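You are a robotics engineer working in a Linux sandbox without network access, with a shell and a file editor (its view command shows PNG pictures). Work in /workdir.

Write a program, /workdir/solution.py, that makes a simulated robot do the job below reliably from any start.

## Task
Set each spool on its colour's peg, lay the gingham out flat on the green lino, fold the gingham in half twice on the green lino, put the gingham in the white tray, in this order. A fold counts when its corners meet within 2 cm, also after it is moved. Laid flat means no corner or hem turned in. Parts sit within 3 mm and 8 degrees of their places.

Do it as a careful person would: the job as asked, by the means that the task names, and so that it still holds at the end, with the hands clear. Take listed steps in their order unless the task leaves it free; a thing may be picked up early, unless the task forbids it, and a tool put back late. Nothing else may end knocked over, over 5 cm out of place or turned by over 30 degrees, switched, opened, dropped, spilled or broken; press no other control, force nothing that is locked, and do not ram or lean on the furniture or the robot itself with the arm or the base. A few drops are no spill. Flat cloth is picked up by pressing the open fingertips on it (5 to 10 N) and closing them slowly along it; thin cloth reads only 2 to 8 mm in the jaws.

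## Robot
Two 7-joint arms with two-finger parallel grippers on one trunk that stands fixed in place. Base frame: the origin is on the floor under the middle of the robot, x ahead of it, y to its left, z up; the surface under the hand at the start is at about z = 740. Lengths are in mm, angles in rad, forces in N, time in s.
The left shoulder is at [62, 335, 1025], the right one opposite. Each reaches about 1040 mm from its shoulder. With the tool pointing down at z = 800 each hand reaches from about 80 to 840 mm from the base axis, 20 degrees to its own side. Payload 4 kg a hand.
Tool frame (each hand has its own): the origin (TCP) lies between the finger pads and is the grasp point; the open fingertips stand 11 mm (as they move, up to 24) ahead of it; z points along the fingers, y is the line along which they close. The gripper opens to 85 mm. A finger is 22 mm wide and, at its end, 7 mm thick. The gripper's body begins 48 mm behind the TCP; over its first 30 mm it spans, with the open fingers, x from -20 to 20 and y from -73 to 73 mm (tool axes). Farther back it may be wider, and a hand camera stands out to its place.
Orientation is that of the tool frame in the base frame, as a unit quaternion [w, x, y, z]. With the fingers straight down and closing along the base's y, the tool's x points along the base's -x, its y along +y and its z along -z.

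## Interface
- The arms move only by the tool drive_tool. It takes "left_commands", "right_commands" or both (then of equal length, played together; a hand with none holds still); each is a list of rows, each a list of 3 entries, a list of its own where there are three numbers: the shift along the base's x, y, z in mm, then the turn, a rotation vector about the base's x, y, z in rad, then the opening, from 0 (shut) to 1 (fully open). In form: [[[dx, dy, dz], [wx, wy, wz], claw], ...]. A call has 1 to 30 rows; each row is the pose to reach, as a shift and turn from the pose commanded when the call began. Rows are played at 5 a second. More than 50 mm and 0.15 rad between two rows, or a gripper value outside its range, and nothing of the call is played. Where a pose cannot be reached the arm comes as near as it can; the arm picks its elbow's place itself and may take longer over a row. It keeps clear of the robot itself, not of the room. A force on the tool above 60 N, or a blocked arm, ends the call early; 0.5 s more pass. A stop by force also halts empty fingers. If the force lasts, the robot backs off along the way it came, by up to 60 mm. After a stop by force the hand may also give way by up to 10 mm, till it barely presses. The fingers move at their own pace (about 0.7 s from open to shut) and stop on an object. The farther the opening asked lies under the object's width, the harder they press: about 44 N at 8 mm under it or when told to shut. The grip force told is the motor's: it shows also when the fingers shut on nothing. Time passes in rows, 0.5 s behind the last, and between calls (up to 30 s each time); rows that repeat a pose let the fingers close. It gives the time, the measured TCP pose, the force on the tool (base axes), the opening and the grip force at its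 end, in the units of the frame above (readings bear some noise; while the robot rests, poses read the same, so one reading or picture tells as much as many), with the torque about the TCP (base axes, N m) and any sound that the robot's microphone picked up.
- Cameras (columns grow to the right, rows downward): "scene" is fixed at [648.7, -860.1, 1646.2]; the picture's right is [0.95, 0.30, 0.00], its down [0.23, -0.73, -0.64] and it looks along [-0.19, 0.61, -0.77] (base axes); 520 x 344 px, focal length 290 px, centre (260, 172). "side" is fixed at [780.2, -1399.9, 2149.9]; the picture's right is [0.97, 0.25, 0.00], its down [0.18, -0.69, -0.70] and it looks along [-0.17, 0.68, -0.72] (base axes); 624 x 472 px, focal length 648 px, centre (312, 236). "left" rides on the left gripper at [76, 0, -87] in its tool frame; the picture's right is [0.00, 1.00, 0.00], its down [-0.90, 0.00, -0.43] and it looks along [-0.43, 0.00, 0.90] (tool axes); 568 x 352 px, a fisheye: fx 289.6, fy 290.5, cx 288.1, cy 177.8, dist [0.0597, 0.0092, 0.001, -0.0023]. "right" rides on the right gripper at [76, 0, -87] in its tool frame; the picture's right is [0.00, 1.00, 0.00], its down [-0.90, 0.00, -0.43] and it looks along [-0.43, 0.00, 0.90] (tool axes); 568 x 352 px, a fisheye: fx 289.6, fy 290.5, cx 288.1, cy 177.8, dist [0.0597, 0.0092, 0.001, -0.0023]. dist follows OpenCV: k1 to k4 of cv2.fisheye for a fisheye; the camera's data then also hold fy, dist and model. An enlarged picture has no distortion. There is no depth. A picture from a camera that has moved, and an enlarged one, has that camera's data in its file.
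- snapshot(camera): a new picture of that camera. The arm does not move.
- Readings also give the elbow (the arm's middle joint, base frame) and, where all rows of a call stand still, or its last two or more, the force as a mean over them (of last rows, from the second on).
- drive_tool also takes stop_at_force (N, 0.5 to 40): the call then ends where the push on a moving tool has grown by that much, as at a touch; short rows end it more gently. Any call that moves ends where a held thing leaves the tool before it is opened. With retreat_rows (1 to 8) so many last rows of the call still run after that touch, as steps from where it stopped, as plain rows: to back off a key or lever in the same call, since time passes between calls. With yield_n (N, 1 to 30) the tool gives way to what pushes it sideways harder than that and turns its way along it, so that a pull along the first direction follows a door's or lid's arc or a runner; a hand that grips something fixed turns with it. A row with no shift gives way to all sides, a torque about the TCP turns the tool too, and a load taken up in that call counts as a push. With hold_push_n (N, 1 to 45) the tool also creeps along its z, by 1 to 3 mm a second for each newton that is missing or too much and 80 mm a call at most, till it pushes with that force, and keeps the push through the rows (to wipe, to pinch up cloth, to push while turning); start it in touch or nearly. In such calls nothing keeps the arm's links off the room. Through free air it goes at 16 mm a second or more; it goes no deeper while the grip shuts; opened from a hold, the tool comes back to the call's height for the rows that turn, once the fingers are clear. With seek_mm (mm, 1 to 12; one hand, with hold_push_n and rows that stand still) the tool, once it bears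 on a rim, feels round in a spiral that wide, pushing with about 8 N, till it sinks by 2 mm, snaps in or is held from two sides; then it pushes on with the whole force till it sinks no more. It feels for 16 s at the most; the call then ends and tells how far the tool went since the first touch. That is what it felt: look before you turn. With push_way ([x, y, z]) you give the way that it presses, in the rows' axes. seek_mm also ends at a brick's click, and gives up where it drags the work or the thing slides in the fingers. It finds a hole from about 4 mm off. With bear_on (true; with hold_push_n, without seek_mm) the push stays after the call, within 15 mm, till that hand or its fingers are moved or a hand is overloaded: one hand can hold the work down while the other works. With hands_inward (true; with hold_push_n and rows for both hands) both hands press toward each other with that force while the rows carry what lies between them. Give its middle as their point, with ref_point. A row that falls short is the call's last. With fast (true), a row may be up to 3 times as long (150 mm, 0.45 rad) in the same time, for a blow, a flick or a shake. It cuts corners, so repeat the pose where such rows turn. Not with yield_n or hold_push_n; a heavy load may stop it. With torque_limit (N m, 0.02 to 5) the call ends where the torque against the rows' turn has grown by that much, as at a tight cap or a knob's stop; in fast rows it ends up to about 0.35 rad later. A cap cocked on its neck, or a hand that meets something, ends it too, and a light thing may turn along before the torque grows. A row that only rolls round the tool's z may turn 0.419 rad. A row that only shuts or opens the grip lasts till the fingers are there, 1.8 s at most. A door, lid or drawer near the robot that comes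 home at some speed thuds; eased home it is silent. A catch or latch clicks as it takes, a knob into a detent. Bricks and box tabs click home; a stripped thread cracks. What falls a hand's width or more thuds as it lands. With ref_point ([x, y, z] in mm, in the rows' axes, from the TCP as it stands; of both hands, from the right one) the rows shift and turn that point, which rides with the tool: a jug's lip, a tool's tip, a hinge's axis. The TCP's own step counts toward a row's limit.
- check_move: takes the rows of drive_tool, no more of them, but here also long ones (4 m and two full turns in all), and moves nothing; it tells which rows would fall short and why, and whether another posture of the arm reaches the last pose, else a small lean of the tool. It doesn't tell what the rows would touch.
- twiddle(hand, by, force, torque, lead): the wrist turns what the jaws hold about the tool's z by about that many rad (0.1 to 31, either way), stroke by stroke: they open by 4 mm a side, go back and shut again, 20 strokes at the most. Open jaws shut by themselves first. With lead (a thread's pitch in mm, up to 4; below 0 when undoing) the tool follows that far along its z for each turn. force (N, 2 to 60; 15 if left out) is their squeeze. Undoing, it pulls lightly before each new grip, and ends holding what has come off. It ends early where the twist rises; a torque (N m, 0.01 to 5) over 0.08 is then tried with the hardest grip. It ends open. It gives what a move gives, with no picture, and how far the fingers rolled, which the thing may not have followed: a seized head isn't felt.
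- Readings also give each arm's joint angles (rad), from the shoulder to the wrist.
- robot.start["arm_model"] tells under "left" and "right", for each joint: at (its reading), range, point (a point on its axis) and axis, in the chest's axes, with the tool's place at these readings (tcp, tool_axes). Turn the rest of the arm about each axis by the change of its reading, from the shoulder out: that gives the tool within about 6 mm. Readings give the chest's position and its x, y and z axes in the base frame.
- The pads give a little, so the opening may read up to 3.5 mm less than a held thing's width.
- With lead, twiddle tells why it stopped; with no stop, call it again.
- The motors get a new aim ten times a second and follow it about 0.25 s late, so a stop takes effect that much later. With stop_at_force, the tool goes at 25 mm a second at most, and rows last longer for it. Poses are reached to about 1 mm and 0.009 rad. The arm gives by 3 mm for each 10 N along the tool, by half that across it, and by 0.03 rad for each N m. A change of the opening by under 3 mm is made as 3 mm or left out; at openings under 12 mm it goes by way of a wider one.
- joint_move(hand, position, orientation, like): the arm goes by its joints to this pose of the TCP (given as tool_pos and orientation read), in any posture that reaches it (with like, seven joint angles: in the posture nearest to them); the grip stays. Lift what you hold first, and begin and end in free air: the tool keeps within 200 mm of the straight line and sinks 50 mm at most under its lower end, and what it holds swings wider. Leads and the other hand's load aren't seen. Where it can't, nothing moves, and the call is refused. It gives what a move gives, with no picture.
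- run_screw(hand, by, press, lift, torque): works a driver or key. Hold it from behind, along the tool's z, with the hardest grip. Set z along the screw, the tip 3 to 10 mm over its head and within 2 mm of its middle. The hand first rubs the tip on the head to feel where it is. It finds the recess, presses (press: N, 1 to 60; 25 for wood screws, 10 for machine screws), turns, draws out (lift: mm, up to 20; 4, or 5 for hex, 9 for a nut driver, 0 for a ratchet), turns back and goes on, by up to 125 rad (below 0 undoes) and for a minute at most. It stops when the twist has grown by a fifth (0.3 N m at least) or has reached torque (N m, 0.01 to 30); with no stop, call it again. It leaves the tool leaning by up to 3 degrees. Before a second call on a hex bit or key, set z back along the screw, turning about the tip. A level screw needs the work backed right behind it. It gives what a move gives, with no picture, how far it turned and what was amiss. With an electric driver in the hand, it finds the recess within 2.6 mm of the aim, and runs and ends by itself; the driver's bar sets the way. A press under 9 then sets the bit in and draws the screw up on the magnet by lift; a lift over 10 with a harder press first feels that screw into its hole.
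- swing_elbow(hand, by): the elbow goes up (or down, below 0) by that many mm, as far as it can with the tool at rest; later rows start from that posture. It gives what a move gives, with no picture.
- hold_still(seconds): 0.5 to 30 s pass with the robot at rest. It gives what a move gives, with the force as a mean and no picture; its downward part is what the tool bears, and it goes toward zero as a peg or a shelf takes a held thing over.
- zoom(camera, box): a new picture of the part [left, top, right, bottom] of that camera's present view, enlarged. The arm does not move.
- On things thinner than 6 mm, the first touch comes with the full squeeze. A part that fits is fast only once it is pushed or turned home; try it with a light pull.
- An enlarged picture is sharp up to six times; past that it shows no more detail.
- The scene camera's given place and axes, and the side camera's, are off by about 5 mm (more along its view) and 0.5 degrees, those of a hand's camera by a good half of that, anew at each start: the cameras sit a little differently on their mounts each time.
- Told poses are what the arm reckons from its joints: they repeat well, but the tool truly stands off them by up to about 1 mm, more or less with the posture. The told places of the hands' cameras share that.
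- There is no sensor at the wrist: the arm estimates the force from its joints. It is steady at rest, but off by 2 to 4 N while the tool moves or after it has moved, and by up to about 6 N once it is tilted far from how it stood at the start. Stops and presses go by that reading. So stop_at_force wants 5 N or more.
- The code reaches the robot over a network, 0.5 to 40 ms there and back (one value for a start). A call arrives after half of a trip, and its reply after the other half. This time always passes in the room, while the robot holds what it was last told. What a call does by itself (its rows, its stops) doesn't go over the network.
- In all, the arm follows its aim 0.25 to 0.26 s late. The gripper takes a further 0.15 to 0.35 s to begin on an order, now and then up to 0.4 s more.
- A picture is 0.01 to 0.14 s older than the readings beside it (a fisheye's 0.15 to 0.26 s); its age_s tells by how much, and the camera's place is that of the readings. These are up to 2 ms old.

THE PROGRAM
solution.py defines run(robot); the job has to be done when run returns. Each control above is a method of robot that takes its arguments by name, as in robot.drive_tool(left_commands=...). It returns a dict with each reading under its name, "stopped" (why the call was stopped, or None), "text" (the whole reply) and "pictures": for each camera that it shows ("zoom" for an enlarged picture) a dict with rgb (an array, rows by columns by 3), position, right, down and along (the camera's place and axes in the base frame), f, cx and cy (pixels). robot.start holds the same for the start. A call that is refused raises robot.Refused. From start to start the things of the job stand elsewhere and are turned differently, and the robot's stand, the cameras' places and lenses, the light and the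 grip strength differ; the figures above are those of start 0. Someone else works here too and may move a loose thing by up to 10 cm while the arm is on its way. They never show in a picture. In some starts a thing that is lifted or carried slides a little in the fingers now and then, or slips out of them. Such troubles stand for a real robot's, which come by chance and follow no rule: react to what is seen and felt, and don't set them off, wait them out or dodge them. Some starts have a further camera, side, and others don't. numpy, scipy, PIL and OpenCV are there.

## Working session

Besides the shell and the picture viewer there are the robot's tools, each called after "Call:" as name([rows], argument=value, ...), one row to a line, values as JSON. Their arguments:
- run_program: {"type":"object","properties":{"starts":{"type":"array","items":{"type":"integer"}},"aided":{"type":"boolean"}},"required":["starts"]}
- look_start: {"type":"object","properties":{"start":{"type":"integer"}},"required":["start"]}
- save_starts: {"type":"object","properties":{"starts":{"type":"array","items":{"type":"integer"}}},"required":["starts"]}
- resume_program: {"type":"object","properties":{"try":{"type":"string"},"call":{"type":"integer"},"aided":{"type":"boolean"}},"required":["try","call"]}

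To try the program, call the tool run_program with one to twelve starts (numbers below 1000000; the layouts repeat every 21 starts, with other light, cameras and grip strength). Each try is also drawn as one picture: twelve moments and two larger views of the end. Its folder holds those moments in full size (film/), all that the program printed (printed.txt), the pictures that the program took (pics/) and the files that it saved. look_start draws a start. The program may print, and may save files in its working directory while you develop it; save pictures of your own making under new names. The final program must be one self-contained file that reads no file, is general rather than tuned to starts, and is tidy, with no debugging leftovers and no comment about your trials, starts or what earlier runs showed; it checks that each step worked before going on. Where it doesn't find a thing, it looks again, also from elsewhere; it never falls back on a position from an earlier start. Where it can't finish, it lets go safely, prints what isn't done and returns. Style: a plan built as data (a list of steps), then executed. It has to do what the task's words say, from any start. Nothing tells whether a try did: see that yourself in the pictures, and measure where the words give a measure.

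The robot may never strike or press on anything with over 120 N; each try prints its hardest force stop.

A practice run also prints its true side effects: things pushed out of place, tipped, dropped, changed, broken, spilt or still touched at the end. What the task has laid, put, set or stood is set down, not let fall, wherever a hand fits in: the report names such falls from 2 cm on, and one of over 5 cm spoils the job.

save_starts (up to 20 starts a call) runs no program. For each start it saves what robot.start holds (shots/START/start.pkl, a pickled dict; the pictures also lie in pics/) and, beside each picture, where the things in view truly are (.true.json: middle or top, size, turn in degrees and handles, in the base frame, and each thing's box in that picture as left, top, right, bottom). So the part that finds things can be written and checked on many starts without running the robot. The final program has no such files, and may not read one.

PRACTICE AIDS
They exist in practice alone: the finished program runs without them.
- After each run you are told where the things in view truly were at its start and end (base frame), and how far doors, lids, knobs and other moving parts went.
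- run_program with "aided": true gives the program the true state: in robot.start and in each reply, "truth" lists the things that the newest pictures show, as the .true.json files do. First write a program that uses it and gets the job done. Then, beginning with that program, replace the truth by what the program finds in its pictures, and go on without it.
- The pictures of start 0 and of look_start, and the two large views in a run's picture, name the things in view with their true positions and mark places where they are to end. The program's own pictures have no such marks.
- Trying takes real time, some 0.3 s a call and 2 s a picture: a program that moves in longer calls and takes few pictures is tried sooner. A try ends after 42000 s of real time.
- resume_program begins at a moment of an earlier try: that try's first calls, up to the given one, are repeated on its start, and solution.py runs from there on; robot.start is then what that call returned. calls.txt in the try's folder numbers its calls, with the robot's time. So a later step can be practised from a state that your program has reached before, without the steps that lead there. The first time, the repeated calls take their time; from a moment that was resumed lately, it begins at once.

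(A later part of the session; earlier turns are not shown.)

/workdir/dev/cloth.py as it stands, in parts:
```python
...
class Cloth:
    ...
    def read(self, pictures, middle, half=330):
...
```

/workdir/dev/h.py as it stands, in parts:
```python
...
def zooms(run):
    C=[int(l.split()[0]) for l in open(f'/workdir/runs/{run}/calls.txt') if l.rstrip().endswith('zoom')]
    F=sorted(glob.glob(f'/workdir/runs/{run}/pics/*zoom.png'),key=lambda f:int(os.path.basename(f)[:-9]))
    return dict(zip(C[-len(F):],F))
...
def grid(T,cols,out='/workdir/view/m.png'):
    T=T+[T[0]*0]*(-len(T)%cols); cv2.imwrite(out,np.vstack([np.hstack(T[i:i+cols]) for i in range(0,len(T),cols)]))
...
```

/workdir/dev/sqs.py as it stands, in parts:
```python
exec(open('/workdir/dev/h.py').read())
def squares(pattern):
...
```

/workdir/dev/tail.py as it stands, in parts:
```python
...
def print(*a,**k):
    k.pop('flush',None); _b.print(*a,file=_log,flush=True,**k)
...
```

```bash
cd /workdir && cat dev/motion.py dev/see.py dev/bench.py dev/plan.py
```

```text
import collections
import contextlib
import itertools

import cv2
import numpy as np
from scipy.spatial.transform import Rotation

HANDS = ("left", "right")
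SHOULDER = {"left": np.array([62.0, 335.0, 1025.0]), "right": np.array([62.0, -335.0, 1025.0])}
UPPER_ARM, FOREARM, HAND_LENGTH = 421.0, 314.0, 310.0
FULL_OPENING = 85.0
DOWN = np.diag([-1.0, 1.0, -1.0])
CAMERA_AT = np.array([76.0, 0.0, -87.0])
UP = np.array([0.0, 0.0, 1.0])


def norm(v):
    return float(np.linalg.norm(v))


def unit(v):
    v = np.asarray(v, float)
    return v / max(norm(v), 1e-9)


def at(xy, z):
    return np.array([xy[0], xy[1], z], float)


def heading(v):
    return float(np.arctan2(v[1], v[0]))


def toward(angle):
    return np.array([np.cos(angle), np.sin(angle)])


def across(v):
    return np.array([-v[1], v[0]], float)


def wrap(angle, period=2 * np.pi):
    return (angle + period / 2) % period - period / 2


def rotation(vector):
    return Rotation.from_rotvec(vector).as_matrix()


def other(hand):
    return HANDS[hand == "left"]


def side_of(hand):
    return np.sign(SHOULDER[hand][1])


def tip_ahead(width):
    """How far the fingertips stand ahead of the TCP at this opening."""
    return float(np.sqrt(57.15 ** 2 - (width / 2 - 4.9) ** 2) - 32.8)


class Pose:
    """A hand's place, its yaw (not wrapped), the way and angle its tips lean, and its opening."""

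    def __init__(self, p, yaw, lean=(0.0, 0.0), width=FULL_OPENING):
        self.p, self.yaw = np.array(p, float), float(yaw)
        self.lean, self.width = np.array(lean, float), float(width)

    @property
    def axes(self):
        return rotation([self.lean[1], -self.lean[0], 0]) @ rotation([0, 0, self.yaw]) @ DOWN

    def but(self, **changes):
        return Pose(**{**vars(self), **changes})

    def shifted(self, shift):
        return self.but(p=self.p + shift)

    def blend(self, goal, t):
        return Pose(**{k: v + t * (vars(goal)[k] - v) for k, v in vars(self).items()})


def split_axes(axes):
    """The yaw and lean of a tool frame."""
    z = axes[:, 2]
    lean = unit(z[:2]) * np.arccos(np.clip(-z[2], -1, 1))
    upright = rotation([lean[1], -lean[0], 0]).T @ axes
    return heading(-upright[:, 0]), lean


def mid_yaw(hand, p):
    """The yaw at which the wrist's last joint stands in the middle of its range."""
    return heading(np.asarray(p)[:2] - SHOULDER[hand][:2]) + np.pi


def easy_yaw(hand, p, yaw, period=np.pi):
    """Of the yaws that are alike, the one that leaves the wrist most room."""
    middle = mid_yaw(hand, p)
    return middle + wrap(yaw - middle, period)


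def in_reach(hand, pose, margin=30.0):
    z = pose.axes[:, 2]
    arm = pose.p - HAND_LENGTH * z - SHOULDER[hand]
    d = norm(arm)
    if not 265 < d < UPPER_ARM + FOREARM - margin:
        return False
    along = (d * d + UPPER_ARM ** 2 - FOREARM ** 2) / (2 * d)
    elbow = along * arm / d + np.sqrt(UPPER_ARM ** 2 - along ** 2) * unit(UP - arm * arm[2] / d ** 2)
    return unit(arm - elbow) @ z > np.cos(1.9)


def reachable(hand, pose):
    """The pose, with the tips leaning away from the shoulder as far as the arm needs."""
    outward = unit(pose.p[:2] - SHOULDER[hand][:2])
    for angle in np.arange(0, 1.3, 0.03):
        trial = pose.but(lean=pose.lean + angle * outward)
        if in_reach(hand, trial):
            return trial
    return pose


class Arms:
    """Moves the hands through absolute poses."""

    def __init__(self, robot):
        self.robot, self.last = robot, robot.start
        self.asked = {h: 0.0 if self.last[h + "_finger_force"] > 5 else self.opening(h) for h in HANDS}

    def opening(self, hand):
        return min(float(self.last[hand + "_gripper_width"]), FULL_OPENING)

    def force(self, hand):
        return np.array(self.last[hand + "_force"], float)

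    def pose(self, hand):
        w, x, y, z = self.last[hand + "_orientation"]
        yaw, lean = split_axes(Rotation.from_quat([x, y, z, w]).as_matrix())
        p = self.last[hand + "_tool_pos"]
        roll = self.last[hand + "_joint angles"][6] * (1 if hand == "left" else -1)
        guess = mid_yaw(hand, p) - roll
        return Pose(p, guess + wrap(yaw - guess), lean, self.asked[hand])

    def move(self, paths, step=45.0, turn=0.14, **options):
        """Takes each hand through its list of poses; the lists are equally long and played together."""
        now = {h: self.pose(h) for h in paths}
        rows = {h: [] for h in paths}
        for goals in zip(*paths.values()):
            legs = [(now[h], goal) for h, goal in zip(paths, goals)]
            count = max(self.rows_needed(a, b, step, turn) for a, b in legs)
            for h, (a, b) in zip(paths, legs):
                rows[h] += [a.blend(b, (i + 1) / count) for i in range(count)]
                now[h] = b
        for first in range(0, len(next(iter(rows.values()))), 30):
            part = {h: rows[h][first:first + 30] for h in paths}
            self.last = self.robot.drive_tool(**{h + "_commands": self.encode(h, part[h]) for h in paths}, **options)
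            self.asked.update({h: part[h][-1].width for h in paths})
            if self.last["stopped"]:
                return False
            if "hold_push_n" not in options and any(norm(self.pose(h).p - part[h][-1].p) > 8 for h in paths):
                return False
        return True

    @staticmethod
    def rows_needed(a, b, step, turn):
        tilt, roll = norm(b.lean - a.lean), abs(b.yaw - a.yaw)
        upright = max(norm(a.lean), norm(b.lean)) < 0.5
        angle = np.hypot(tilt, roll) * 1.05 if upright else tilt + roll
        return int(max(1, np.ceil(norm(b.p - a.p) / step), np.ceil(angle / turn)))

    def encode(self, hand, poses):
        base = self.pose(hand)
        return [[(q.p - base.p).tolist(), Rotation.from_matrix(q.axes @ base.axes.T).as_rotvec().tolist(),
                 float(np.clip(q.width / FULL_OPENING, 0, 1))] for q in poses]

    def go(self, hand, *poses, **options):
        return self.move({hand: poses}, **options)

    def grip(self, widths):
        self.move({h: [self.pose(h).but(width=w)] for h, w in widths.items()})

    def rest(self, seconds=0.5):
        self.last = self.robot.hold_still(seconds=seconds)


# ---------------------------------------------------------------- pictures

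TABLE = 740.0
LINO = np.array([121.0, 145.0, 120.0])
CAMERA_AXES = np.array([[0, 1, 0], [-0.9025, 0, -0.4306], [-0.4306, 0, 0.9025]])
ABOVE_FINGERS, WIDE, FINGERTIPS = (168, 0, 408, 240), (112, 0, 464, 352), (144, 64, 432, 352)


def lookup(image, pixels):
    """The image's values at these (column, row) places."""
    pixels = np.asarray(pixels, np.float32)
    grid = pixels.reshape(-1, pixels.shape[-2], 2)
    values = cv2.remap(image, grid, None, cv2.INTER_LINEAR, borderMode=cv2.BORDER_REPLICATE)
    return values.reshape(pixels.shape[:-1] + image.shape[2:])


def blur(image, sigma):
    return cv2.GaussianBlur(image.astype(np.float32), (0, 0), sigma)


def circle(count):
    angles = np.arange(count) * 2 * np.pi / count
    return np.stack([np.cos(angles), np.sin(angles)], -1)


def lattice(*ranges):
    return np.stack(np.meshgrid(*ranges, indexing="ij"), -1).reshape(-1, len(ranges))


class Picture:
    """An enlarged picture of a hand's camera, which truly sits off its told place by offset."""

    def __init__(self, shot, offset, gains, shut=False):
        self.rgb = np.minimum(shot["rgb"] * gains, 255).astype(np.float32)
        self.axes = np.array([shot["right"], shot["down"], shot["along"]])
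        self.eye = np.array(shot["position"]) + np.array(offset) @ self.axes
        self.f, self.centre, self.shut = shot["f"], np.array([shot["cx"], shot["cy"]]), shut

    def sample(self, points):
        """The colours at these points, and whether each shows in the picture clear of the fingers."""
        seen_from = (points - self.eye) @ self.axes.T
        slopes = seen_from[..., :2] / np.maximum(seen_from[..., 2:], 1)
        pixels = slopes * self.f + self.centre
        inside = np.all((pixels > 1) & (pixels < len(self.rgb) - 2), -1)
        aside, down = abs(slopes[..., 0]), slopes[..., 1]
        clear = (down < 0.11) | ((aside > 0.06 + 0.6 * down if self.shut else aside < 0.27) & (down < 0.55))
        return lookup(self.rgb, pixels), inside & clear

    def onto(self, point, z):
        """Where the line of sight through this point crosses the height z."""
        ray = point - self.eye
        return (self.eye + ray * (z - self.eye[2]) / ray[2])[:2]


def camera_offset(picture):
    """How far a hand's camera sits off its told place (its own axes), from the outline of the open pads."""
    half, tip, face = 11.3, 9.7, 42.6
    edge = [((x, face, tip), (0, 0, 1)) for x in np.linspace(-7, 7, 8)]
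    edge += [((-half, face, z), (-1, 0, 0)) for z in np.linspace(tip - 24, tip - 4, 8)]
    edge += [((half, face + y, tip), (0.3, 0, 0.3)) for y in np.linspace(0.5, 2.5, 6)]
    points, outward = np.concatenate([edge, np.array(edge) * [1, -1, 1]]).transpose(1, 0, 2)
    light = np.log(blur(picture.rgb[..., 1], 1.5) + 10)

    def light_at(places, offsets):
        seen = ((places - CAMERA_AT) @ CAMERA_AXES.T)[None] - offsets[:, None]
        return lookup(light, seen[..., :2] / seen[..., 2:] * picture.f + picture.centre)

    best = np.zeros(3)
    for span, count, step in ((9, 29, 2.5), (1.5, 13, 1.2), (0.5, 11, 1.0)):
        offsets = best + lattice(*[np.linspace(-span, span, count)] * 3)
        contrast = light_at(points + step * outward, offsets) - light_at(points - step * outward, offsets)
        best = offsets[np.clip(contrast, -0.2, 0.6).mean(1).argmax()]
    return best


def lino_colour(*samples):
    """The lino's colour in the first of these sets of colours that shows enough of it."""
    for rgb in samples:
        red, green, blue = rgb.T
        greenish = (green > 0.54 * (red + blue)) & (abs(red / (green + 1) - 0.85) < 0.23) & (abs(blue / (green + 1) - 0.8) < 0.17)
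        if (greenish & (green > 40)).sum() > 0.03 * len(rgb):
            return np.median(rgb[greenish & (green > 40)], 0)
    return LINO


def white_balance(rgb):
    """The gains that take the colour cast out of a camera, from a picture that shows the lino."""
    gains = LINO / lino_colour(np.asarray(rgb, np.float32)[::3, ::3].reshape(-1, 3))
    return gains / gains.min()


class Map:
    """Pictures laid onto a level plane; each place shows the picture that was taken nearest to it."""

    def __init__(self, pictures, z, middle, half, grain=1.0):
        self.z, self.grain, self.origin = z, grain, np.array(middle[:2], float) - half
        xs, ys = (self.origin[i] + np.arange(0, 2 * np.broadcast_to(half, 2)[i], grain) for i in (0, 1))
        self.xy = np.stack(np.meshgrid(xs, ys), -1)
        points = np.dstack([self.xy, np.full(self.xy.shape[:2], z)])
        self.rgb, best = np.zeros(points.shape, np.float32), np.full(points.shape[:2], np.inf)
        ground = np.ones_like(self.rgb)
        for picture in pictures:
            rgb, seen = picture.sample(points)
            far = np.linalg.norm(points - picture.eye, axis=-1)
            better = seen & (far < best)
            self.rgb[better], best[better] = rgb[better], far[better]
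            ground[better] = lino_colour(rgb[seen][::7], picture.rgb[::5, ::5].reshape(-1, 3))
        self.seen = np.isfinite(best)
        self.rgb = blur(self.rgb, 0.7) + 1
        self.hue, self.saturation, self.light = cv2.split(cv2.cvtColor(self.rgb, cv2.COLOR_RGB2HSV))
        self.ground = blur(ground, 0.7) + 1
        tint = np.log(self.rgb / self.ground)
        self.shade = np.exp(tint[..., 1])
        glare = (self.rgb[..., 0] > 248) | ((self.rgb[..., 0] > 215) & (self.shade > 1.26))
        self.warmth = np.maximum(tint[..., 0] - tint[..., 1], np.where(glare, 0.2, -np.inf)).astype(np.float32)
        self.lino = self.seen & self.hued(65, 195, 0.05) & (self.warmth < 0.11) & (self.shade > 0.3)

    def hued(self, low, high, saturation):
        return ((self.hue - low) % 360 < (high - low) % 360) & (self.saturation > saturation)

    def colour(self, name):
        """Where the map shows this colour of thread or disc."""
        return self.seen & {
            "red": self.hued(335, 14, 0.35),
            "green": self.hued(95, 165, 0.3) & (self.warmth < -0.17),
            "blue": self.hued(200, 250, 0.35),
            "yellow": self.hued(39, 72, 0.4),
            "black": (self.saturation < 0.25) & (self.shade < 0.72) & (self.warmth > 0.08),
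        }[name]

    def at(self, image, xy):
        xy = np.asarray(xy, float)
        return lookup(image.astype(np.float32), (np.atleast_2d(xy) - self.origin) / self.grain).reshape(
            xy.shape[:-1] + image.shape[2:])

    def distance(self, mask):
        """How far each place is from the mask."""
        return np.minimum(cv2.distanceTransform((~mask).astype(np.uint8), cv2.DIST_L2, 5), 1e4) * self.grain

    def grown(self, mask, by):
        return self.distance(mask) <= by if by > 0 else self.distance(~mask) > -by

    def box(self, middle, way, half_length, half_width):
        offset = self.xy - middle
        return (abs(offset @ way) <= half_length) & (abs(offset @ across(way)) <= half_width)

    def spot(self, middle, radius):
        return np.linalg.norm(self.xy - middle, axis=-1) <= radius

    def outlines(self, mask):
        """The outline of each patch in the mask, the largest first."""
        found, _ = cv2.findContours(mask.astype(np.uint8), cv2.RETR_EXTERNAL, cv2.CHAIN_APPROX_NONE)
        return [self.origin + c[:, 0] * self.grain for c in sorted(found, key=cv2.contourArea, reverse=True)]

    def filled(self, outline):
        mask = np.zeros(self.seen.shape, np.uint8)
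        cv2.fillPoly(mask, [np.round((outline - self.origin) / self.grain).astype(np.int32)], 1)
        return mask > 0

    def gingham(self, wood=False):
        """Where the map shows cloth with orange and pale checks; where wood is known to lie, only well inside the checks."""
        warm = self.seen & (self.warmth > 0.11) & (self.shade > 0.35)
        orange = warm & self.hued(8, 36, 0.2) & (self.saturation > blur(self.saturation, 9 / self.grain) + 0.12)
        pale = warm & (self.shade > 0.9) & (self.saturation < blur(self.saturation, 9 / self.grain) - 0.08)
        checked = np.minimum(blur(orange, 12 / self.grain), blur(pale, 12 / self.grain)) > 0.07
        core = self.grown(self.grown(checked & warm, -14), 14)
        cloth = warm & self.grown(core, 14) & (self.grown(core, -10) | np.logical_not(wood))
        return np.any([self.filled(outline) for outline in self.outlines(cloth)] + [np.zeros_like(cloth)], 0)


def area(outline):
    return cv2.contourArea(outline.astype(np.float32))


def hull(outline):
    return cv2.convexHull(outline.astype(np.float32))[:, 0].astype(float)


def centroid(outline):
    moments = cv2.moments(outline.astype(np.float32))
    return np.array([moments["m10"], moments["m01"]]) / max(moments["m00"], 1e-6)


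# ---------------------------------------------------------------- finding pegs and spools
< truncated lines 372-420 >
... i, hit in enumerate(hits)]
            fit = min([1.0] + [view.at(black, p + 17 * circle(24)).mean() - view.at(black, p + 26 * circle(24)).mean()
                               for name, p in row if name == "black"])
            if fit > least:
                best, least = row, fit
    return best


class Spool:
    """A standing spool's top, or a lying spool's middle and axis."""

    def __init__(self, xy, axis=None):
        self.xy, self.axis = np.array(xy, float), axis

    def footprint(self, view, margin=0.0):
        if self.axis is None:
            return view.spot(self.xy, SPOOL_RADIUS + margin)
        return view.box(self.xy, self.axis, SPOOL_LENGTH / 2 + margin, SPOOL_RADIUS + margin)


def find_holes(view):
    """Dark holes with bright wood all round them."""
    light = blur(view.rgb[..., 0], 1.0 / view.grain)
    ring = [view.xy + 9 * way for way in circle(12)]
    dimmest = np.min([view.at(light, xy) for xy in ring], 0)
    warm, yellow = (np.mean([view.at(mask, xy) > 0.5 for xy in ring], 0)
                    for mask in (view.seen & (view.warmth > 0.08), view.hued(44, 72, 0.33)))
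    wooden = (warm == 1) & (yellow < 0.45)
    holes = []
    for outline in view.outlines(wooden & (light < 0.62 * dimmest) & (dimmest > 0.75 * view.ground[..., 0])):
        middle = outline.mean(0)
        depth = np.clip(0.75 * view.at(dimmest, middle) - light, 0, None) * view.spot(middle, 6.5)
        spread = np.linalg.eigvalsh(np.cov(view.xy[depth > 0].T)) if (depth > 0).sum() > 8 else [0, 1]
        if 18 < (depth > 0).sum() * view.grain ** 2 < 95 and spread[0] > 0.4 * spread[1]:
            holes.append((view.xy * depth[..., None]).sum((0, 1)) / depth.sum())
    return holes


def find_lying(view):
    """Spools on their sides: a block of thread between two wooden flanges."""
    along, wide = THREAD_LENGTH / 2, THREAD_RADIUS
    body = lattice(np.linspace(2 - along, along - 2, 7), np.linspace(2 - wide, wide - 2, 5))
    flanges = lattice([-along - 2, along + 2], np.linspace(-wide + 2, wide - 2, 7))
    sides = lattice(np.linspace(4 - along, along - 4, 7), [-wide - 2.5, wide + 2.5])
    trials = lattice(np.arange(-5, 5.1), np.arange(-5, 5.1), np.radians(np.arange(0, 180, 3)))
    cos, sin = np.cos(trials[:, 2:]), np.sin(trials[:, 2:])
    spools = []
    for name in COLOURS:
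        thread = view.colour(name)
        wood = (view.warmth > 0.13) & (view.shade > 0.6) & ~thread & view.seen
        thread_blur, wood_blur = blur(thread, 1 / view.grain), blur(wood, 1 / view.grain)
        for outline in view.outlines(view.grown(view.grown(thread, -3), 3)):
            if not 400 < area(outline) < 1350:
                continue

            def shares(image, points):
                turned = np.stack([cos * points[:, 0] - sin * points[:, 1], sin * points[:, 0] + cos * points[:, 1]], -1)
                return view.at(image, centroid(outline) + trials[:, None, :2] + turned)

            inside = shares(thread_blur, body).mean(1)
            ends = shares(wood_blur, flanges).reshape(len(trials), 2, -1).mean(2)
            beside = shares(thread_blur + 0.3 * wood_blur, sides).mean(1)
            best = (2 * inside + ends.mean(1) - beside).argmax()
            if inside[best] > 0.6 and ends[best].min() > 0.45:
                spools.append(Spool(centroid(outline) + trials[best, :2], toward(trials[best, 2])))
    return spools


def thread_colour(picture, foot):
    """The colour of the thread on a spool that stands with its foot there."""
    facing = heading(picture.eye - foot)
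    points = [foot + at(THREAD_RADIUS * toward(facing + turn), rise)
              for turn, rise in lattice(np.linspace(-0.5, 0.5, 7), np.linspace(9, 27, 9))]
    red, green, blue = np.log(np.median(picture.sample(np.array(points))[0], 0) + 1)
    return min(THREAD_TINTS, key=lambda name: norm(np.array([red - green, blue - green]) - THREAD_TINTS[name]))


# ---------------------------------------------------------------- the hands at the table

LOOK_LEAN = 0.245
CLEAR_Z = TABLE + 125
HOME_POSTURE = [-0.3, 0.25, -0.25, 1.55, 0.05, 1.38, 0.0]


class Trouble(Exception):
    """A move or a grip did not go as it should."""


def hand_shape(pose):
    """Balls (x, y, z, radius) that fill the hand."""
    half, tip = pose.width / 2, tip_ahead(pose.width)
    finger = [(x, half + 4.5, tip - back, 4.5) for x in (-7, 0, 7) for back in (4.5, 12)]
    finger += [(x, half + 8, tip - back, 8) for x in (-4, 4) for back in (22, 34)]
    finger += [(0, half + 16, -28, 16), (0, 25 + half / 2, -55, 22)]
    body = [(0, 0, -70, 25), (0, 0, -105, 45), (0, 0, -150, 48), (0, 0, -200, 48), (0, 0, -260, 50),
            (76, 0, -98, 28), (50, 0, -125, 28), (-45, 0, -135, 26)]
    balls = np.concatenate([finger, np.array(finger) * [1, -1, 1, 1], body])
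    return np.column_stack([pose.p + balls[:, :3] @ pose.axes.T, balls[:, 3]])


def clearance(view, levels, pose):
    """The hand's least distance from the things in levels, which maps a height to the distance from those that high."""
    balls, least = hand_shape(pose), 1e3
    for height, distance in levels.items():
        over = np.maximum(balls[:, 2] - height, 0)
        low = over < balls[:, 3]
        if low.any():
            least = min(least, (view.at(distance, balls[low, :2]) - np.sqrt(balls[low, 3] ** 2 - over[low] ** 2)).min())
    return least


def eye_pose(hand, xy, height, yaw=None, width=FULL_OPENING):
    """The pose in which the hand's camera looks down on this place from that height over the table."""
    yaw = mid_yaw(hand, xy) if yaw is None else easy_yaw(hand, xy, yaw)
    pose = Pose((0, 0, 0), yaw, -LOOK_LEAN * toward(yaw), width)
    pose = pose.but(p=at(xy, TABLE + height) - pose.axes @ CAMERA_AT)
    wrist = pose.p - HAND_LENGTH * pose.axes[:, 2] - SHOULDER[hand]
    return pose.shifted(unit(wrist) * (np.clip(norm(wrist), 285, 690) - norm(wrist)))


def parked(hand):
    place = np.array([400.0, side_of(hand) * 480, TABLE + 330])
    return Pose(place, mid_yaw(hand, place))


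class Bench:
    """The robot's hands and cameras, and what they have seen of the table."""

    def __init__(self, robot):
        self.robot, self.arms = robot, Arms(robot)
        self.offsets, self.gains = {hand: np.zeros(3) for hand in HANDS}, {}
        self.overview, self.table = [], None

    def move(self, paths, **options):
        if not self.arms.move(paths, **options):
            raise Trouble(self.arms.last["stopped"] or "a pose is out of reach")

    def go(self, hand, *poses, **options):
        self.move({hand: poses}, **options)

    def travel(self, hand, goal, height=CLEAR_Z):
        """Goes to the goal by a way that stays over what is on the table."""
        now = self.arms.pose(hand)
        rise, fall = (pose.but(p=at(pose.p, max(pose.p[2], height))) for pose in (now, goal))
        steps = [rise] if now.p[2] < height - 5 else []
        steps += [within_reach(hand, rise.blend(fall, t)) for t in (0.25, 0.5, 0.75)] + [fall]
        if goal.p[2] < height:
            steps += [fall.blend(goal, t) for t in (0.4, 0.7, 0.88, 1)]
        self.go(hand, *steps)

    def travel_both(self, goals):
        """Takes the hands to their goals together, over what is on the table."""
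        paths = {}
        for hand, goal in goals.items():
            rise, fall = (pose.but(p=at(pose.p, max(pose.p[2], CLEAR_Z))) for pose in (self.arms.pose(hand), goal))
            paths[hand] = [within_reach(hand, rise.blend(fall, t)) for t in (0, 0.25, 0.5, 0.75)]
            paths[hand] += [fall, fall.blend(goal, 0.5), fall.blend(goal, 0.85), goal]
        self.move(paths)

    def picture(self, hand, box=ABOVE_FINGERS):
        self.arms.rest()
        shot = self.robot.zoom(camera=hand, box=list(box))["pictures"]["zoom"]
        if hand not in self.gains:
            self.gains[hand] = white_balance(shot["rgb"])
        return Picture(shot, self.offsets[hand], self.gains[hand], self.arms.asked[hand] == 0)

    def look(self, hand, xy, height, yaw=None, box=ABOVE_FINGERS):
        self.travel(hand, eye_pose(hand, xy, height, yaw))
        return self.picture(hand, box)

    def park(self, hand):
        """Takes the hand out of the other one's way."""
        if norm(self.arms.pose(hand).p - parked(hand).p) > 20:
            self.travel(hand, parked(hand))

    def lift_clear(self, hand):
        """Raises the hand well over everything on the table, its fingers pointing down."""
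        now = self.arms.pose(hand)
        if now.p[2] < TABLE + 240:
            first = now.but(p=now.p + 45 * UP, lean=now.lean * min(1, 0.8 / max(norm(now.lean), 0.1)))
            middle = mid_yaw(hand, now.p)
            high = Pose(at(now.p, TABLE + 260), np.clip(now.yaw, middle - 2, middle + 2), width=now.width)
            self.arms.go(hand, first, reachable(hand, within_reach(hand, high)))

    def swing_to(self, hand, pose, posture=HOME_POSTURE):
        """Goes by the joints to this pose high over the table, in about that posture."""
        self.lift_clear(hand)
        x, y, z, w = Rotation.from_matrix(pose.axes).as_quat()
        for _ in range(2):
            with contextlib.suppress(self.robot.Refused):
                self.arms.last = self.robot.joint_move(hand=hand, position=pose.p.tolist(), orientation=[w, x, y, z], like=posture)
                return
            print(stamp(), "REFUSED", hand, pose.p)  # dev
            self.arms.go(hand, pose)

    def go_home(self):
        for hand in HANDS:
            self.lift_clear(hand)
        for hand in sorted(HANDS, key=lambda h: self.arms.pose(h).p[0]):
            self.swing_to(hand, parked(hand))

    def untwist(self):
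        """Goes home if an arm has worked itself into a twisted posture."""
        for hand in HANDS:
            _, shoulder, upper_arm, _, forearm, wrist, _ = self.arms.last[hand + "_joint angles"]
            if max(abs(upper_arm), abs(forearm)) > 1.2 or wrist < 0 or shoulder < -0.45:
                print(stamp(), "untwist", hand, self.arms.last[hand + "_joint angles"])  # dev
                return self.go_home()

    def look_with_both(self, places, height):
        """A wide picture from each hand, the cameras on the inner side."""
        self.travel_both({hand: eye_pose(hand, xy, height, np.pi / 2 + np.pi * (hand == "right"))
                          for hand, xy in zip(HANDS, places)})
        return [self.picture(hand, WIDE) for hand in HANDS]

    def survey(self):
        """Looks the whole table over and finds the lino."""
        self.map_table(self.look_with_both(((530, 330), (530, -230)), 500) +
                       self.look_with_both(((530, 50), (530, -510)), 500))

    def get_ready(self):
        self.go_home()
        self.survey()
        self.calibrate()

    def calibrate(self):
        """Measures where the hands' cameras sit, against bare lino."""
        for hand in HANDS:
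            self.park(other(hand))
            reach = np.linalg.norm(self.table.xy - SHOULDER[hand][:2], axis=-1)
            aim = self.free_place(self.table, (480, 0), (reach < 570) & (self.table.xy[..., 0] > 380)) + [60, 0]
            self.travel(hand, Pose(at(aim, TABLE + 130), easy_yaw(hand, aim, np.pi, 2 * np.pi)))
            self.offsets[hand] = camera_offset(self.picture(hand, FINGERTIPS))
        for hand, picture in zip(itertools.cycle(HANDS), self.overview):
            picture.eye = picture.eye + self.offsets[hand] @ picture.axes
        self.map_table(self.overview)
        self.park("right")

    def map_table(self, pictures):
        self.overview, self.table = pictures, Map(pictures, TABLE, (540, -85), np.array([400, 640]), 2.0)
        view = self.table
        patches = [patch for patch in view.outlines(view.grown(view.grown(view.lino, -8), 8)) if area(patch) > 60 ** 2]
        if not patches or area(patches[0]) < 300 ** 2:
            raise Trouble("the green lino is not in sight")
        self.lino = view.filled(cv2.boxPoints(cv2.minAreaRect(np.vstack(patches).astype(np.float32))))

    def on_lino(self, xy, margin=0.0):
        return self.table.at(self.table.grown(self.lino, margin), xy) > 0.5

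    def free_place(self, view, near, allowed, ignored=False):
        """A place on the lino with plenty of room round it, drawn toward near."""
        bare = view.grown(view.grown(view.lino | ignored, 3), -3) & self.on_lino(view.xy)
        merit = np.minimum(view.distance(~bare), 130) - 0.15 * np.linalg.norm(view.xy - near, axis=-1)
        return view.xy[np.unravel_index(np.where(allowed, merit, -1e4).argmax(), merit.shape)]


def within_reach(hand, pose):
    """The pose, raised if that takes the wrist far enough from the shoulder."""
    wrist = pose.p - HAND_LENGTH * pose.axes[:, 2] - SHOULDER[hand]
    return pose.shifted(UP * max(np.sqrt(max(275 ** 2 - wrist[:2] @ wrist[:2], 0)) - wrist[2], 0) * (norm(wrist) < 275))


# ---------------------------------------------------------------- the plan

Step = collections.namedtuple("Step", "name act let_go steps_back")
MOST_SETBACKS = 12


def make_plan(bench):
    spools, tray = Spools(bench), Tray(bench)
    cloth = Cloth(bench, spools, tray)
    folder = Folder(cloth, tray)
    return [
        Step("look the table over", bench.get_ready, bench.go_home, 0),
        Step("set each spool on its peg", spools.set_all, spools.recover, 0),
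        Step("make room on the lino", cloth.make_room, cloth.let_go, 0),
        Step("lay the gingham out flat", cloth.lay_flat, cloth.let_go, 0),
        Step("fold the gingham in half", folder.fold_once, cloth.let_go, 1),
        Step("make sure of the first fold", folder.check_strip, cloth.let_go, 2),
        Step("fold it in half again", folder.fold_twice, cloth.let_go, 1),
        Step("make sure of the second fold", folder.check_square, cloth.let_go, 4),
        Step("put the gingham in the tray", folder.put_away, cloth.let_go, 1),
        Step("make sure that it lies folded in the tray", folder.check_tray, cloth.let_go, 6),
        Step("make sure that the spools are still on their pegs", spools.set_all, spools.recover, 0),
        Step("take the hands clear", bench.go_home, bench.go_home, 0),
    ]


def run(robot):
    plan, done, setbacks = make_plan(Bench(robot)), 0, 0
    plan = dev_plan(robot, plan)  # dev
    while done < len(plan):
        step = plan[done]
        try:
            print(stamp(), "==", step.name)  # dev
            step.act()
            done += 1
        except Exception as trouble:
            print(_tb.format_exc()[-500:]) if not isinstance(trouble, Trouble) else 0  # dev
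            print(f"could not {step.name}: {trouble}")
            with contextlib.suppress(Trouble, robot.Refused):
                step.let_go()
            done, setbacks = done - step.steps_back, setbacks + 1
            if setbacks > MOST_SETBACKS:
                print("not done:", "; ".join(left.name for left in plan[done:]))
                return
    print("the job is done")
```

```bash
cd /workdir && for s in 165 168 178; do echo "== $s"; ls runs/237_start$s; head -c 3500 runs/237_start$s/log.txt | cut -c1-220; done
```

```text
== 165
calls.txt
film
film.png
log.txt
pics
printed.txt
solution.py
[0 t0] == look the table over
[21 t50] == set each spool on its peg
[30 t61] spool [243.7 150.5] None blue  T0 z769.0 err[-1.3  0.5] peg yaw 2.36 lean 0.25 w 44 room 38.1
[41 t77] seated blue [-0.  -0.6  0.3]
[49 t85] spool [331.9 157.3] None yello T0 z769.0 err[-1.1  0.3] peg yaw 2.62 lean 0.25 w 44 room 20.6
[60 t101] seated yellow [-0.8 -0.1 -0.2]
[68 t110] spool [395.8 169.3] None red l T0 z769.0 err[-1.2  0.3] peg yaw 1.83 lean 0.25 w 44 room 27.5
[78 t124]   NOT OK {'left': (array([274., 245., 843.]), 3.14, array([-0.2,  0. ]), array([275., 245., 864.]), 3.14, [-0.276, 0.4, -0.702, 2.229, 0.204, 0.838, -0.567])} stopped in row 1 (left hand): the held thing left t
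spools: stopped in row 1 (left hand): the held thing left the tool; the commanded pose is now the measured one; looking again
could not set each spool on its peg: the pegs are not in sight
[104 t158] == set each spool on its peg
could not set each spool on its peg: the pegs are not in sight
[127 t186] == set each spool on its peg
could not set each spool on its peg: the pegs are not in sight
[150 t214] == set each spool on its peg
could not set each spool on its peg: the pegs are not in sight
[173 t243] == set each spool on its peg
could not set each spool on its peg: the pegs are not in sight
[196 t271] == set each spool on its peg
could not set each spool on its peg: the pegs are not in sight
[219 t301] == set each spool on its peg
could not set each spool on its peg: the pegs are not in sight
[242 t330] == set each spool on its peg
could not set each spool on its peg: the pegs are not in sight
[265 t359] == set each spool on its peg
could not set each spool on its peg: the pegs are not in sight
[288 t387] == set each spool on its peg
could not set each spool on its peg: the pegs are not in sight
[311 t415] == set each spool on its peg
could not set each spool on its peg: the pegs are not in sight
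[334 t443] == set each spool on its peg
could not set each spool on its peg: the pegs are not in sight
[357 t472] == set each spool on its peg
could not set each spool on its peg: the pegs are not in sight
not done: set each spool on its peg; make room on the lino; lay the gingham out flat; fold the gingham in half; make sure of the first fold; fold it in half again; make sure of the second fold; put the gingham in the tra
== 168
calls.txt
film
film.png
log.txt
pics
printed.txt
solution.py
[0 t0] == look the table over
[21 t50] == set each spool on its peg
[30 t62] spool [334.9 230.2] None blue  T0 z769.0 err[ 0.9 -0.8] peg yaw 2.09 lean 0.25 w 44 room 11.1
[41 t79] seated blue [-0.3  0.5  0.7]
[49 t87] spool [384.1 206.3] None yello T0 z769.0 err[ 1.1 -0.7] peg yaw 2.62 lean 0.25 w 44 room 28.6
[56 t96]   NOT OK {'left': (array([506., 294., 862.]), 3.14, array([-0.2, -0. ]), array([469., 268., 863.]), 2.98, [-0.115, 0.675, -0.421, 1.627, 0.255, 1.145, -0.23])} stopped in row 6 (left hand): the held thing left t
spools: stopped in row 6 (left hand): the held thing left the tool; the commanded pose is now the measured one; looking again
[71 t117] spool [504.1 206.3] None black T0 z769.0 err[ 1.1 -0.7] peg yaw 2.62 lean 0.25 w 44 room 27.6
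[82 t134] seated black [ 0.1 -0.3 -2.9]
spools: a spool is no longer where it was seen; looking again
spools: a spool is no longer where it was seen; looking again
spools: a spool is no longer where it was seen; looking again
spools: a spool is no longer where it was seen; looking again
spools: a spool is no longer where it was seen; looking again
spools: a spool is no longer where it was seen; looking again
spools: a spool is no longer where it was seen; looking again
spools: a spool is no longer where it was seen; looking again
spools: a spool is no longer where it was seen; looking again
could not set each spool on its peg: not on their pegs: red, green, yellow
[194 t291] == set each spool on its peg
spools: a spool is no longer where it was seen; looking again
spools: a spool is no longer where it was seen; looking again
spools: a spool is no longer where it was seen; looking again
spools: a spool is no longer where it was seen; looking again
spools: a spool is no longer where it was seen; looking again
spools: a spool is no longer where it was seen; looking again
spools: a spool is no longer where it was seen; looking again
spools: a spool is no longer where it was seen; looking again
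spools: a spool is no longer where it was seen; looking again
spools: a spool is no longer where it was seen; looking again
spools: a spool is no longer where it was seen; looking again
spools: a spool is no longer where it was seen; looking again
could not set each spool on its peg: not on their pegs: red, green, yellow
[343 t508] == set each spool on its peg
spools: a spool is no longer where it was seen; looking again
spools: a spool is no longer where it was seen; looking again
spools: a spool is no longer where it was seen; looking again
spools: a spool is no longer where it was seen; looking again
spools: a spool is no longer where it was seen; looking again
spools: a spool is no longer where it was seen; looking again
spools: a spool is no longer where it was seen; looking again
spools: a spool is no longer where it was seen; looking again
spools: a spool is no longer where it was seen; looking again
spools: a spool is no longer where it was seen; looking again
spools: a spool is no longer where it was seen; looking again
spools: a spool is no longer where it was seen; looking again
could not set each spool on its peg: not on their pegs: red, green, yellow
[492 t730] == set each spool on its peg
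spools: a spool is no longer where it was seen; looking again
spools: a spool is no longer where it was seen; looking again
spools: a spool is no lo
== 178
calls.txt
film
film.png
log.txt
pics
printed.txt
solution.py
[0 t0] == look the table over
[21 t50] == set each spool on its peg
[30 t62] spool [311.3 276.4] None yello T0 z769.0 err[-1.7  0.4] peg yaw 2.62 lean 0.25 w 44 room 9.1
[42 t90]   NOT OK {'left': (array([565., 345., 834.]), 3.15, array([-0.2, -0. ]), array([560., 342., 821.]), 3.15, [0.14, 0.86, 0.311, 1.34, -0.229, 1.216, 0.195])} stopped in row 3 (left hand): it sank and bears again, 
[42 t90] seated black [-4.2 -3.2 20.6]
[50 t100] spool [375.6 278.5] None black T0 z769.0 err[-1.4  0.5] peg yaw 1.57 lean 0.25 w 44 room 25.4
spools: the fingers missed the spool; looking again
[66 t128] spool [321.7 260.6] None black T0 z769.0 err[-2.3  0.6] peg yaw 4.19 lean 0.25 w 44 room 31.7
[70 t137]   NOT OK {'left': (array([323., 262., 865.]), 4.19, array([-0.1, -0.2]), array([322., 262., 865.]), 4.19, [0.099, 0.3, 0.117, 2.255, -0.363, 0.749, -0.744])} stopped in row 2 (left hand): the held thing left th
spools: stopped in row 2 (left hand): the held thing left the tool; the commanded pose is now the measured one; looking again
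[82 t156] spool [333.1 257.4] None black T0 z769.0 err[-1.9  0.4] peg yaw 4.19 lean 0.25 w 44 room 32.5
spools: a spool would not go on its peg; looking again
[106 t195] spool [333.1 257.6] None black T0 z769.0 err[-1.9  0.6] peg yaw 4.19 lean 0.25 w 44 room 32.5
spools: a spool would not go on its peg; looking again
[130 t232] spool [332.6 259.4] None black T0 z769.0 err[-1.4  0.4] peg yaw 4.19 lean 0.25 w 44 room 31.3
spools: a spool would not go on its peg; looking again
[154 t270] spool [332.4 259.2] None black T0 z769.0 err[-1.6  0.2] peg yaw 4.19 lean 0.25 w 44 room 30.6
spools: a spool would not go on its peg; looking again
[178 t307] spool [331.3 258.5] None black T0 z769.0 err[-1.7  0.5] peg yaw 4.19 lean 0.25 w 44 room 32.0
spools: a spool would not go on its peg; looking again
[202 t345] spool [331.3 258.8] None black T0 z769.0 err[-1.7  0.8] peg yaw 4.19 lean 0.25 w 44 room 30.9
spools: a spool would not go on its peg; looking again
[226 t383] spool [330.8 259.2] None black T0 z769.0 err[-1.2  0.2] peg yaw 4.19 lean 0.25 w 44 room 31.6
spools: a spool would not go on its peg; looking again
[250 t421] spool [329.7 260. ] None black T0 z769.0 err[-1.3  1. ] peg yaw 4.19 lean 0.25 w 44 room 30.6
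spools: a spool would not go on its peg; looking again
[274 t458] spool [329.5 260.2] None black T0 z769.0 err[-1.5  0.2] peg yaw 1.57 lean 0.25 w 44 room 29.8
spools: a spool would not go on its peg; looking again
could not set each spool on its peg: not on their pegs: red, green, blue, yellow
[294 t499] == set each spool on its peg
[303 t510] spool [328.9 260. ] None black T0 z769.0 err[-2.1  1. ] peg yaw 4.19 lean 0.25 w 44 room 30.8
spools: a spool would not go on its peg; looking again
[327 t548] spool [328.3 259.4] None black T0 z769.0 err[-1.7  0.4] peg yaw 4.19 lean 0.25 w 44 room 31.4
spools: a spool would not go on its peg; looking again
[351 t585] spool [327.7 260.4] None black T0 z769.0 err[-2.3  0.4] peg yaw 1.57 lean 0.25 w 44 room 29.8
spools: a spool would not go on its peg; looking again
[37
```

```bash
cd /workdir && cat dev/h.py && sed -n '/finding pegs and spools/,/^class Spool/p' dev/see.py && cat dev/log.py | head -120
```

```text
import sys,json,glob,cv2,os,re,numpy as np
src=''.join(open(f'/workdir/dev/{n}.py').read() for n in 'motion see seecloth bench spools tray cloth fold'.split()); exec(src)
np.set_printoptions(precision=2,suppress=True,linewidth=170)
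def load(f):
    d=json.load(open(f[:-3]+'json')); d['rgb']=cv2.imread(f)[:,:,::-1]; return Picture(d,(0,0,0),gains(f,d))
def gains(f,d): return white_balance(d['rgb'])
def zooms(run):
    C=[int(l.split()[0]) for l in open(f'/workdir/runs/{run}/calls.txt') if l.rstrip().endswith('zoom')]
    F=sorted(glob.glob(f'/workdir/runs/{run}/pics/*zoom.png'),key=lambda f:int(os.path.basename(f)[:-9]))
    return dict(zip(C[-len(F):],F))
def aim(p): return p.onto(p.eye+100*(p.axes[2]+p.axes[1]*(284-p.centre[1])/p.f),TABLE)
def maps(run,kind='v'):
    Z=zooms(run)
    for f in sorted(glob.glob(f'/workdir/runs/{run}/{kind}[0-9]*.jpg')):
        n=int(os.path.basename(f)[1:-4]); size=cv2.imread(f).shape[0]
        if n not in Z or size>700: continue
        P=[load(Z[k]) for k in ((n-2,n) if size==660 else (n,)) if k in Z]
        yield n,P,np.mean([aim(p) for p in P],0),size/2
def grid(T,cols,out='/workdir/view/m.png'):
    T=T+[T[0]*0]*(-len(T)%cols); cv2.imwrite(out,np.vstack([np.hstack(T[i:i+cols]) for i in range(0,len(T),cols)]))
def pic(view,size,tag='',outlines=()):
    im=np.ascontiguousarray(view.rgb[:,:,::-1].clip(0,255).astype(np.uint8))
    for o in outlines: cv2.polylines(im,[np.round((o-view.origin)/view.grain).astype(np.int32)],True,(255,0,0),2)
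    return cv2.putText(cv2.resize(im[::-1],(size,size),interpolation=cv2.INTER_AREA),tag,(2,14),0,0.5,(0,0,255),2)
# ---------------------------------------------------------------- finding pegs and spools

COLOURS = ("red", "green", "blue", "yellow", "black")
THREAD_TINTS = {"red": (0.85, -0.2), "green": (-0.42, -0.5), "blue": (-0.28, 0.42), "yellow": (0.27, -0.95),
                "black": (0.03, -0.12)}
SPOOL_RADIUS, SPOOL_LENGTH, THREAD_RADIUS, THREAD_LENGTH = 15.0, 42.0, 13.0, 35.0
BOARD_TOP, STAND_TOP, PEG_TOP, PEG_PITCH, DISC_RADIUS = TABLE + 8, TABLE + 26, TABLE + 56, 60.0, 21.3


def find_disc(picture, near):
    """The middle of the disc that lies about there, whatever its colour; None if there is none."""
    view = Map([picture], STAND_TOP, near, 50, 0.5)
    lab = cv2.cvtColor(view.rgb / 256, cv2.COLOR_RGB2Lab) * np.float32([0.4, 1, 1])
    best = np.array(near, float)
    for span, step, gap in ((20, 1.0, 1.8), (1.2, 0.2, 0.8)):
        middles = best + lattice(*[np.arange(-span, span + 0.1, step)] * 2)
        inner, outer = (view.at(lab, middles[:, None] + (DISC_RADIUS + r) * circle(48)) for r in (-gap, gap))
        edge = np.linalg.norm(inner - outer, axis=-1)
        index = np.minimum(edge, 12 if step == 1 else 40).mean(1).argmax()
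        best = middles[index]
    return best if np.median(edge[index]) > 4 else None


def find_discs(view):
    """The coloured discs that lie bare, each as its colour and middle."""
    discs = []
    for name in COLOURS[:-1]:
        washed_out = view.seen & view.hued(52, 72, 0.28) & (name == "yellow")
        for outline in view.outlines(view.grown(view.colour(name) | washed_out, 1.5))[:9]:
            middle, radius = cv2.minEnclosingCircle(outline.astype(np.float32))
            if abs(radius - DISC_RADIUS - 1) < 4.5 and area(hull(outline)) > 0.72 * np.pi * radius ** 2:
                discs.append((name, np.array(middle)))
    return discs


def find_pegs(view, holes=()):
    """The row of pegs from near to far, each as its disc's colour (None under a spool) and place; or None."""
    marks, black = [(None, hole) for hole in holes] + find_discs(view), view.colour("black")
    best, least = None, 0.25
    for (_, a), (_, b) in itertools.permutations(marks, 2):
        if abs(norm(b - a) - PEG_PITCH) > 5 or b[0] < a[0]:
            continue
        for first in range(len(COLOURS) - 1):
            slots = a + np.outer(np.arange(len(COLOURS)) - first, PEG_PITCH * unit(b - a))
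            hits = [next((mark for mark in marks if norm(mark[1] - slot) < 10), None) for slot in slots]
            seen = [i for i, hit in enumerate(hits) if hit]
            if len(seen) < len(COLOURS) - 1:
                continue
            pitch, start = np.polyfit(seen, [hits[i][1] for i in seen], 1)
            row = [(hit[0] if hit else "black", start + i * pitch) for i, hit in enumerate(hits)]
            fit = min([1.0] + [view.at(black, p + 17 * circle(24)).mean() - view.at(black, p + 26 * circle(24)).mean()
                               for name, p in row if name == "black"])
            if fit > least:
                best, least = row, fit
    return best


class Spool:

import time, pickle
np.set_printoptions(precision=1,suppress=True,linewidth=170)
TRUTH={}; LIMIT=[1e9]
class Spy:
    def __init__(self,robot): self.r=robot; self.start=robot.start; self.Refused=robot.Refused; self.n=0; self.keep(robot.start)
    def keep(self,r):
        for t in r.get('truth') or []: TRUTH[t['name']]=t
        if 'clock' in r: TRUTH['clock']=r['clock']
        for h in HANDS:
            if h+'_elbow' in r and r[h+'_elbow'][2]<960: print(stamp(),'ELBOW',h,r[h+'_elbow'])
        return r
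    def __getattr__(self,k):
        f=getattr(self.r,k)
        def g(**kw):
            if TRUTH.get('clock',0)>LIMIT[0]: raise SystemExit
            self.n+=1; TRUTH['call']=self.n; return self.keep(f(**kw))
        return g
def stamp(): return f"[{TRUTH.get('call',0)} t{TRUTH.get('clock',0):.0f}]"
def note(S,spool,grasp,room):
    T=[(norm(np.array(t['centre'][:2])-spool.xy),n,t) for n,t in TRUTH.items() if 'spool' in n]
    tr=''
    if T: _,n,t=min(T); tr=f"{n[:5]} T{t['tilt']} z{t['centre'][2]} err{spool.xy-t['centre'][:2]}"
    print(stamp(),'spool',spool.xy,None if spool.axis is None else round(np.degrees(heading(spool.axis))),tr,grasp.use,'yaw',round(grasp.pose.yaw,2),'lean',grasp.lean,'w',grasp.width,'room',round(room,1))
_move=Arms.move
def _m(self,paths,**kw):
    ok=_move(self,paths,**kw)
    if not ok and not ('stop_at_force' in kw and self.last['stopped'] and 'as much as' in self.last['stopped']):
        print(stamp(),'  NOT OK',{h:(np.round(p[-1].p),round(p[-1].yaw,2),np.round(p[-1].lean,2),np.round(self.pose(h).p),round(self.pose(h).yaw,2),self.last[h+'_joint angles']) for h,p in paths.items()},str(self.last['stopped'])[:160],[l[:200] for l in self.last['text'].split('\n') if not l.startswith(('left_','right_','chest','clock')) and 'joints allow' not in l][:2])
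    return ok
Arms.move=_m
```

```bash
cd /workdir && sed -n 28,45p runs/237_start178/calls.txt | cut -c1-200; ls runs/237_start178/pics | head -40 | tr '\n' ' '
```

```text
28 61.5 s drive_tool
29 62.5 s hold_still
30 62.5 s zoom
31 65.6 s drive_tool
32 67.8 s drive_tool
33 69.4 s drive_tool
34 70.4 s drive_tool
35 71.5 s hold_still
36 71.5 s zoom
37 73.7 s drive_tool
38 74.7 s hold_still
39 74.8 s zoom
40 75.6 s drive_tool
41 76.8 s drive_tool
42 90.0 s drive_tool
43 91.5 s drive_tool
44 92.5 s drive_tool
45 95.3 s drive_tool
000_left.json 000_left.png 000_right.json 000_right.png 000_scene.json 000_scene.png 000_side.json 000_side.png 008_zoom.json 008_zoom.png 010_zoom.json 010_zoom.png 014_zoom.json 014_zoom.png 016_zoom.json 016_zoom.png 021_zoom.json 021_zoom.png 026_zoom.json 026_zoom.png 031_zoom.json 031_zoom.png 035_zoom.json 035_zoom.png 038_zoom.json 038_zoom.png 046_zoom.json 046_zoom.png 049_zoom.json 049_zoom.png 060_zoom.json 060_zoom.png 063_zoom.json 063_zoom.png 076_zoom.json 076_zoom.png 080_zoom.json 080_zoom.png 083_zoom.json 083_zoom.png 
```

```bash
cd /workdir && cat > dev/vz.py <<'E'
# usage: vz.py size cols run:call,call ...
exec(open('/workdir/dev/h.py').read())
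size,cols=int(sys.argv[1]),int(sys.argv[2]); T=[]
for a in sys.argv[3:]:
    run,cs=a.split(':'); run=os.path.basename(glob.glob('/workdir/runs/'+run)[0]); Z=zooms(run)
    for c in cs.split(','):
        if '-' in c: lo,hi=map(int,c.split('-')); ks=[k for k in Z if lo<=k<=hi]
        else: ks=[min(Z,key=lambda k:abs(k-int(c)))]
        for k in ks: T.append(cv2.putText(cv2.resize(cv2.imread(Z[k]),(size,size),interpolation=cv2.INTER_AREA),f'{run[9:]}:{k}',(2,14),0,0.5,(0,0,255),2))
grid(T,cols); print(len(T))
E
python3 dev/vz.py 380 4 237_start178:26-52 237_start168:52-82 237_start165:70-90
```

```text
18
```

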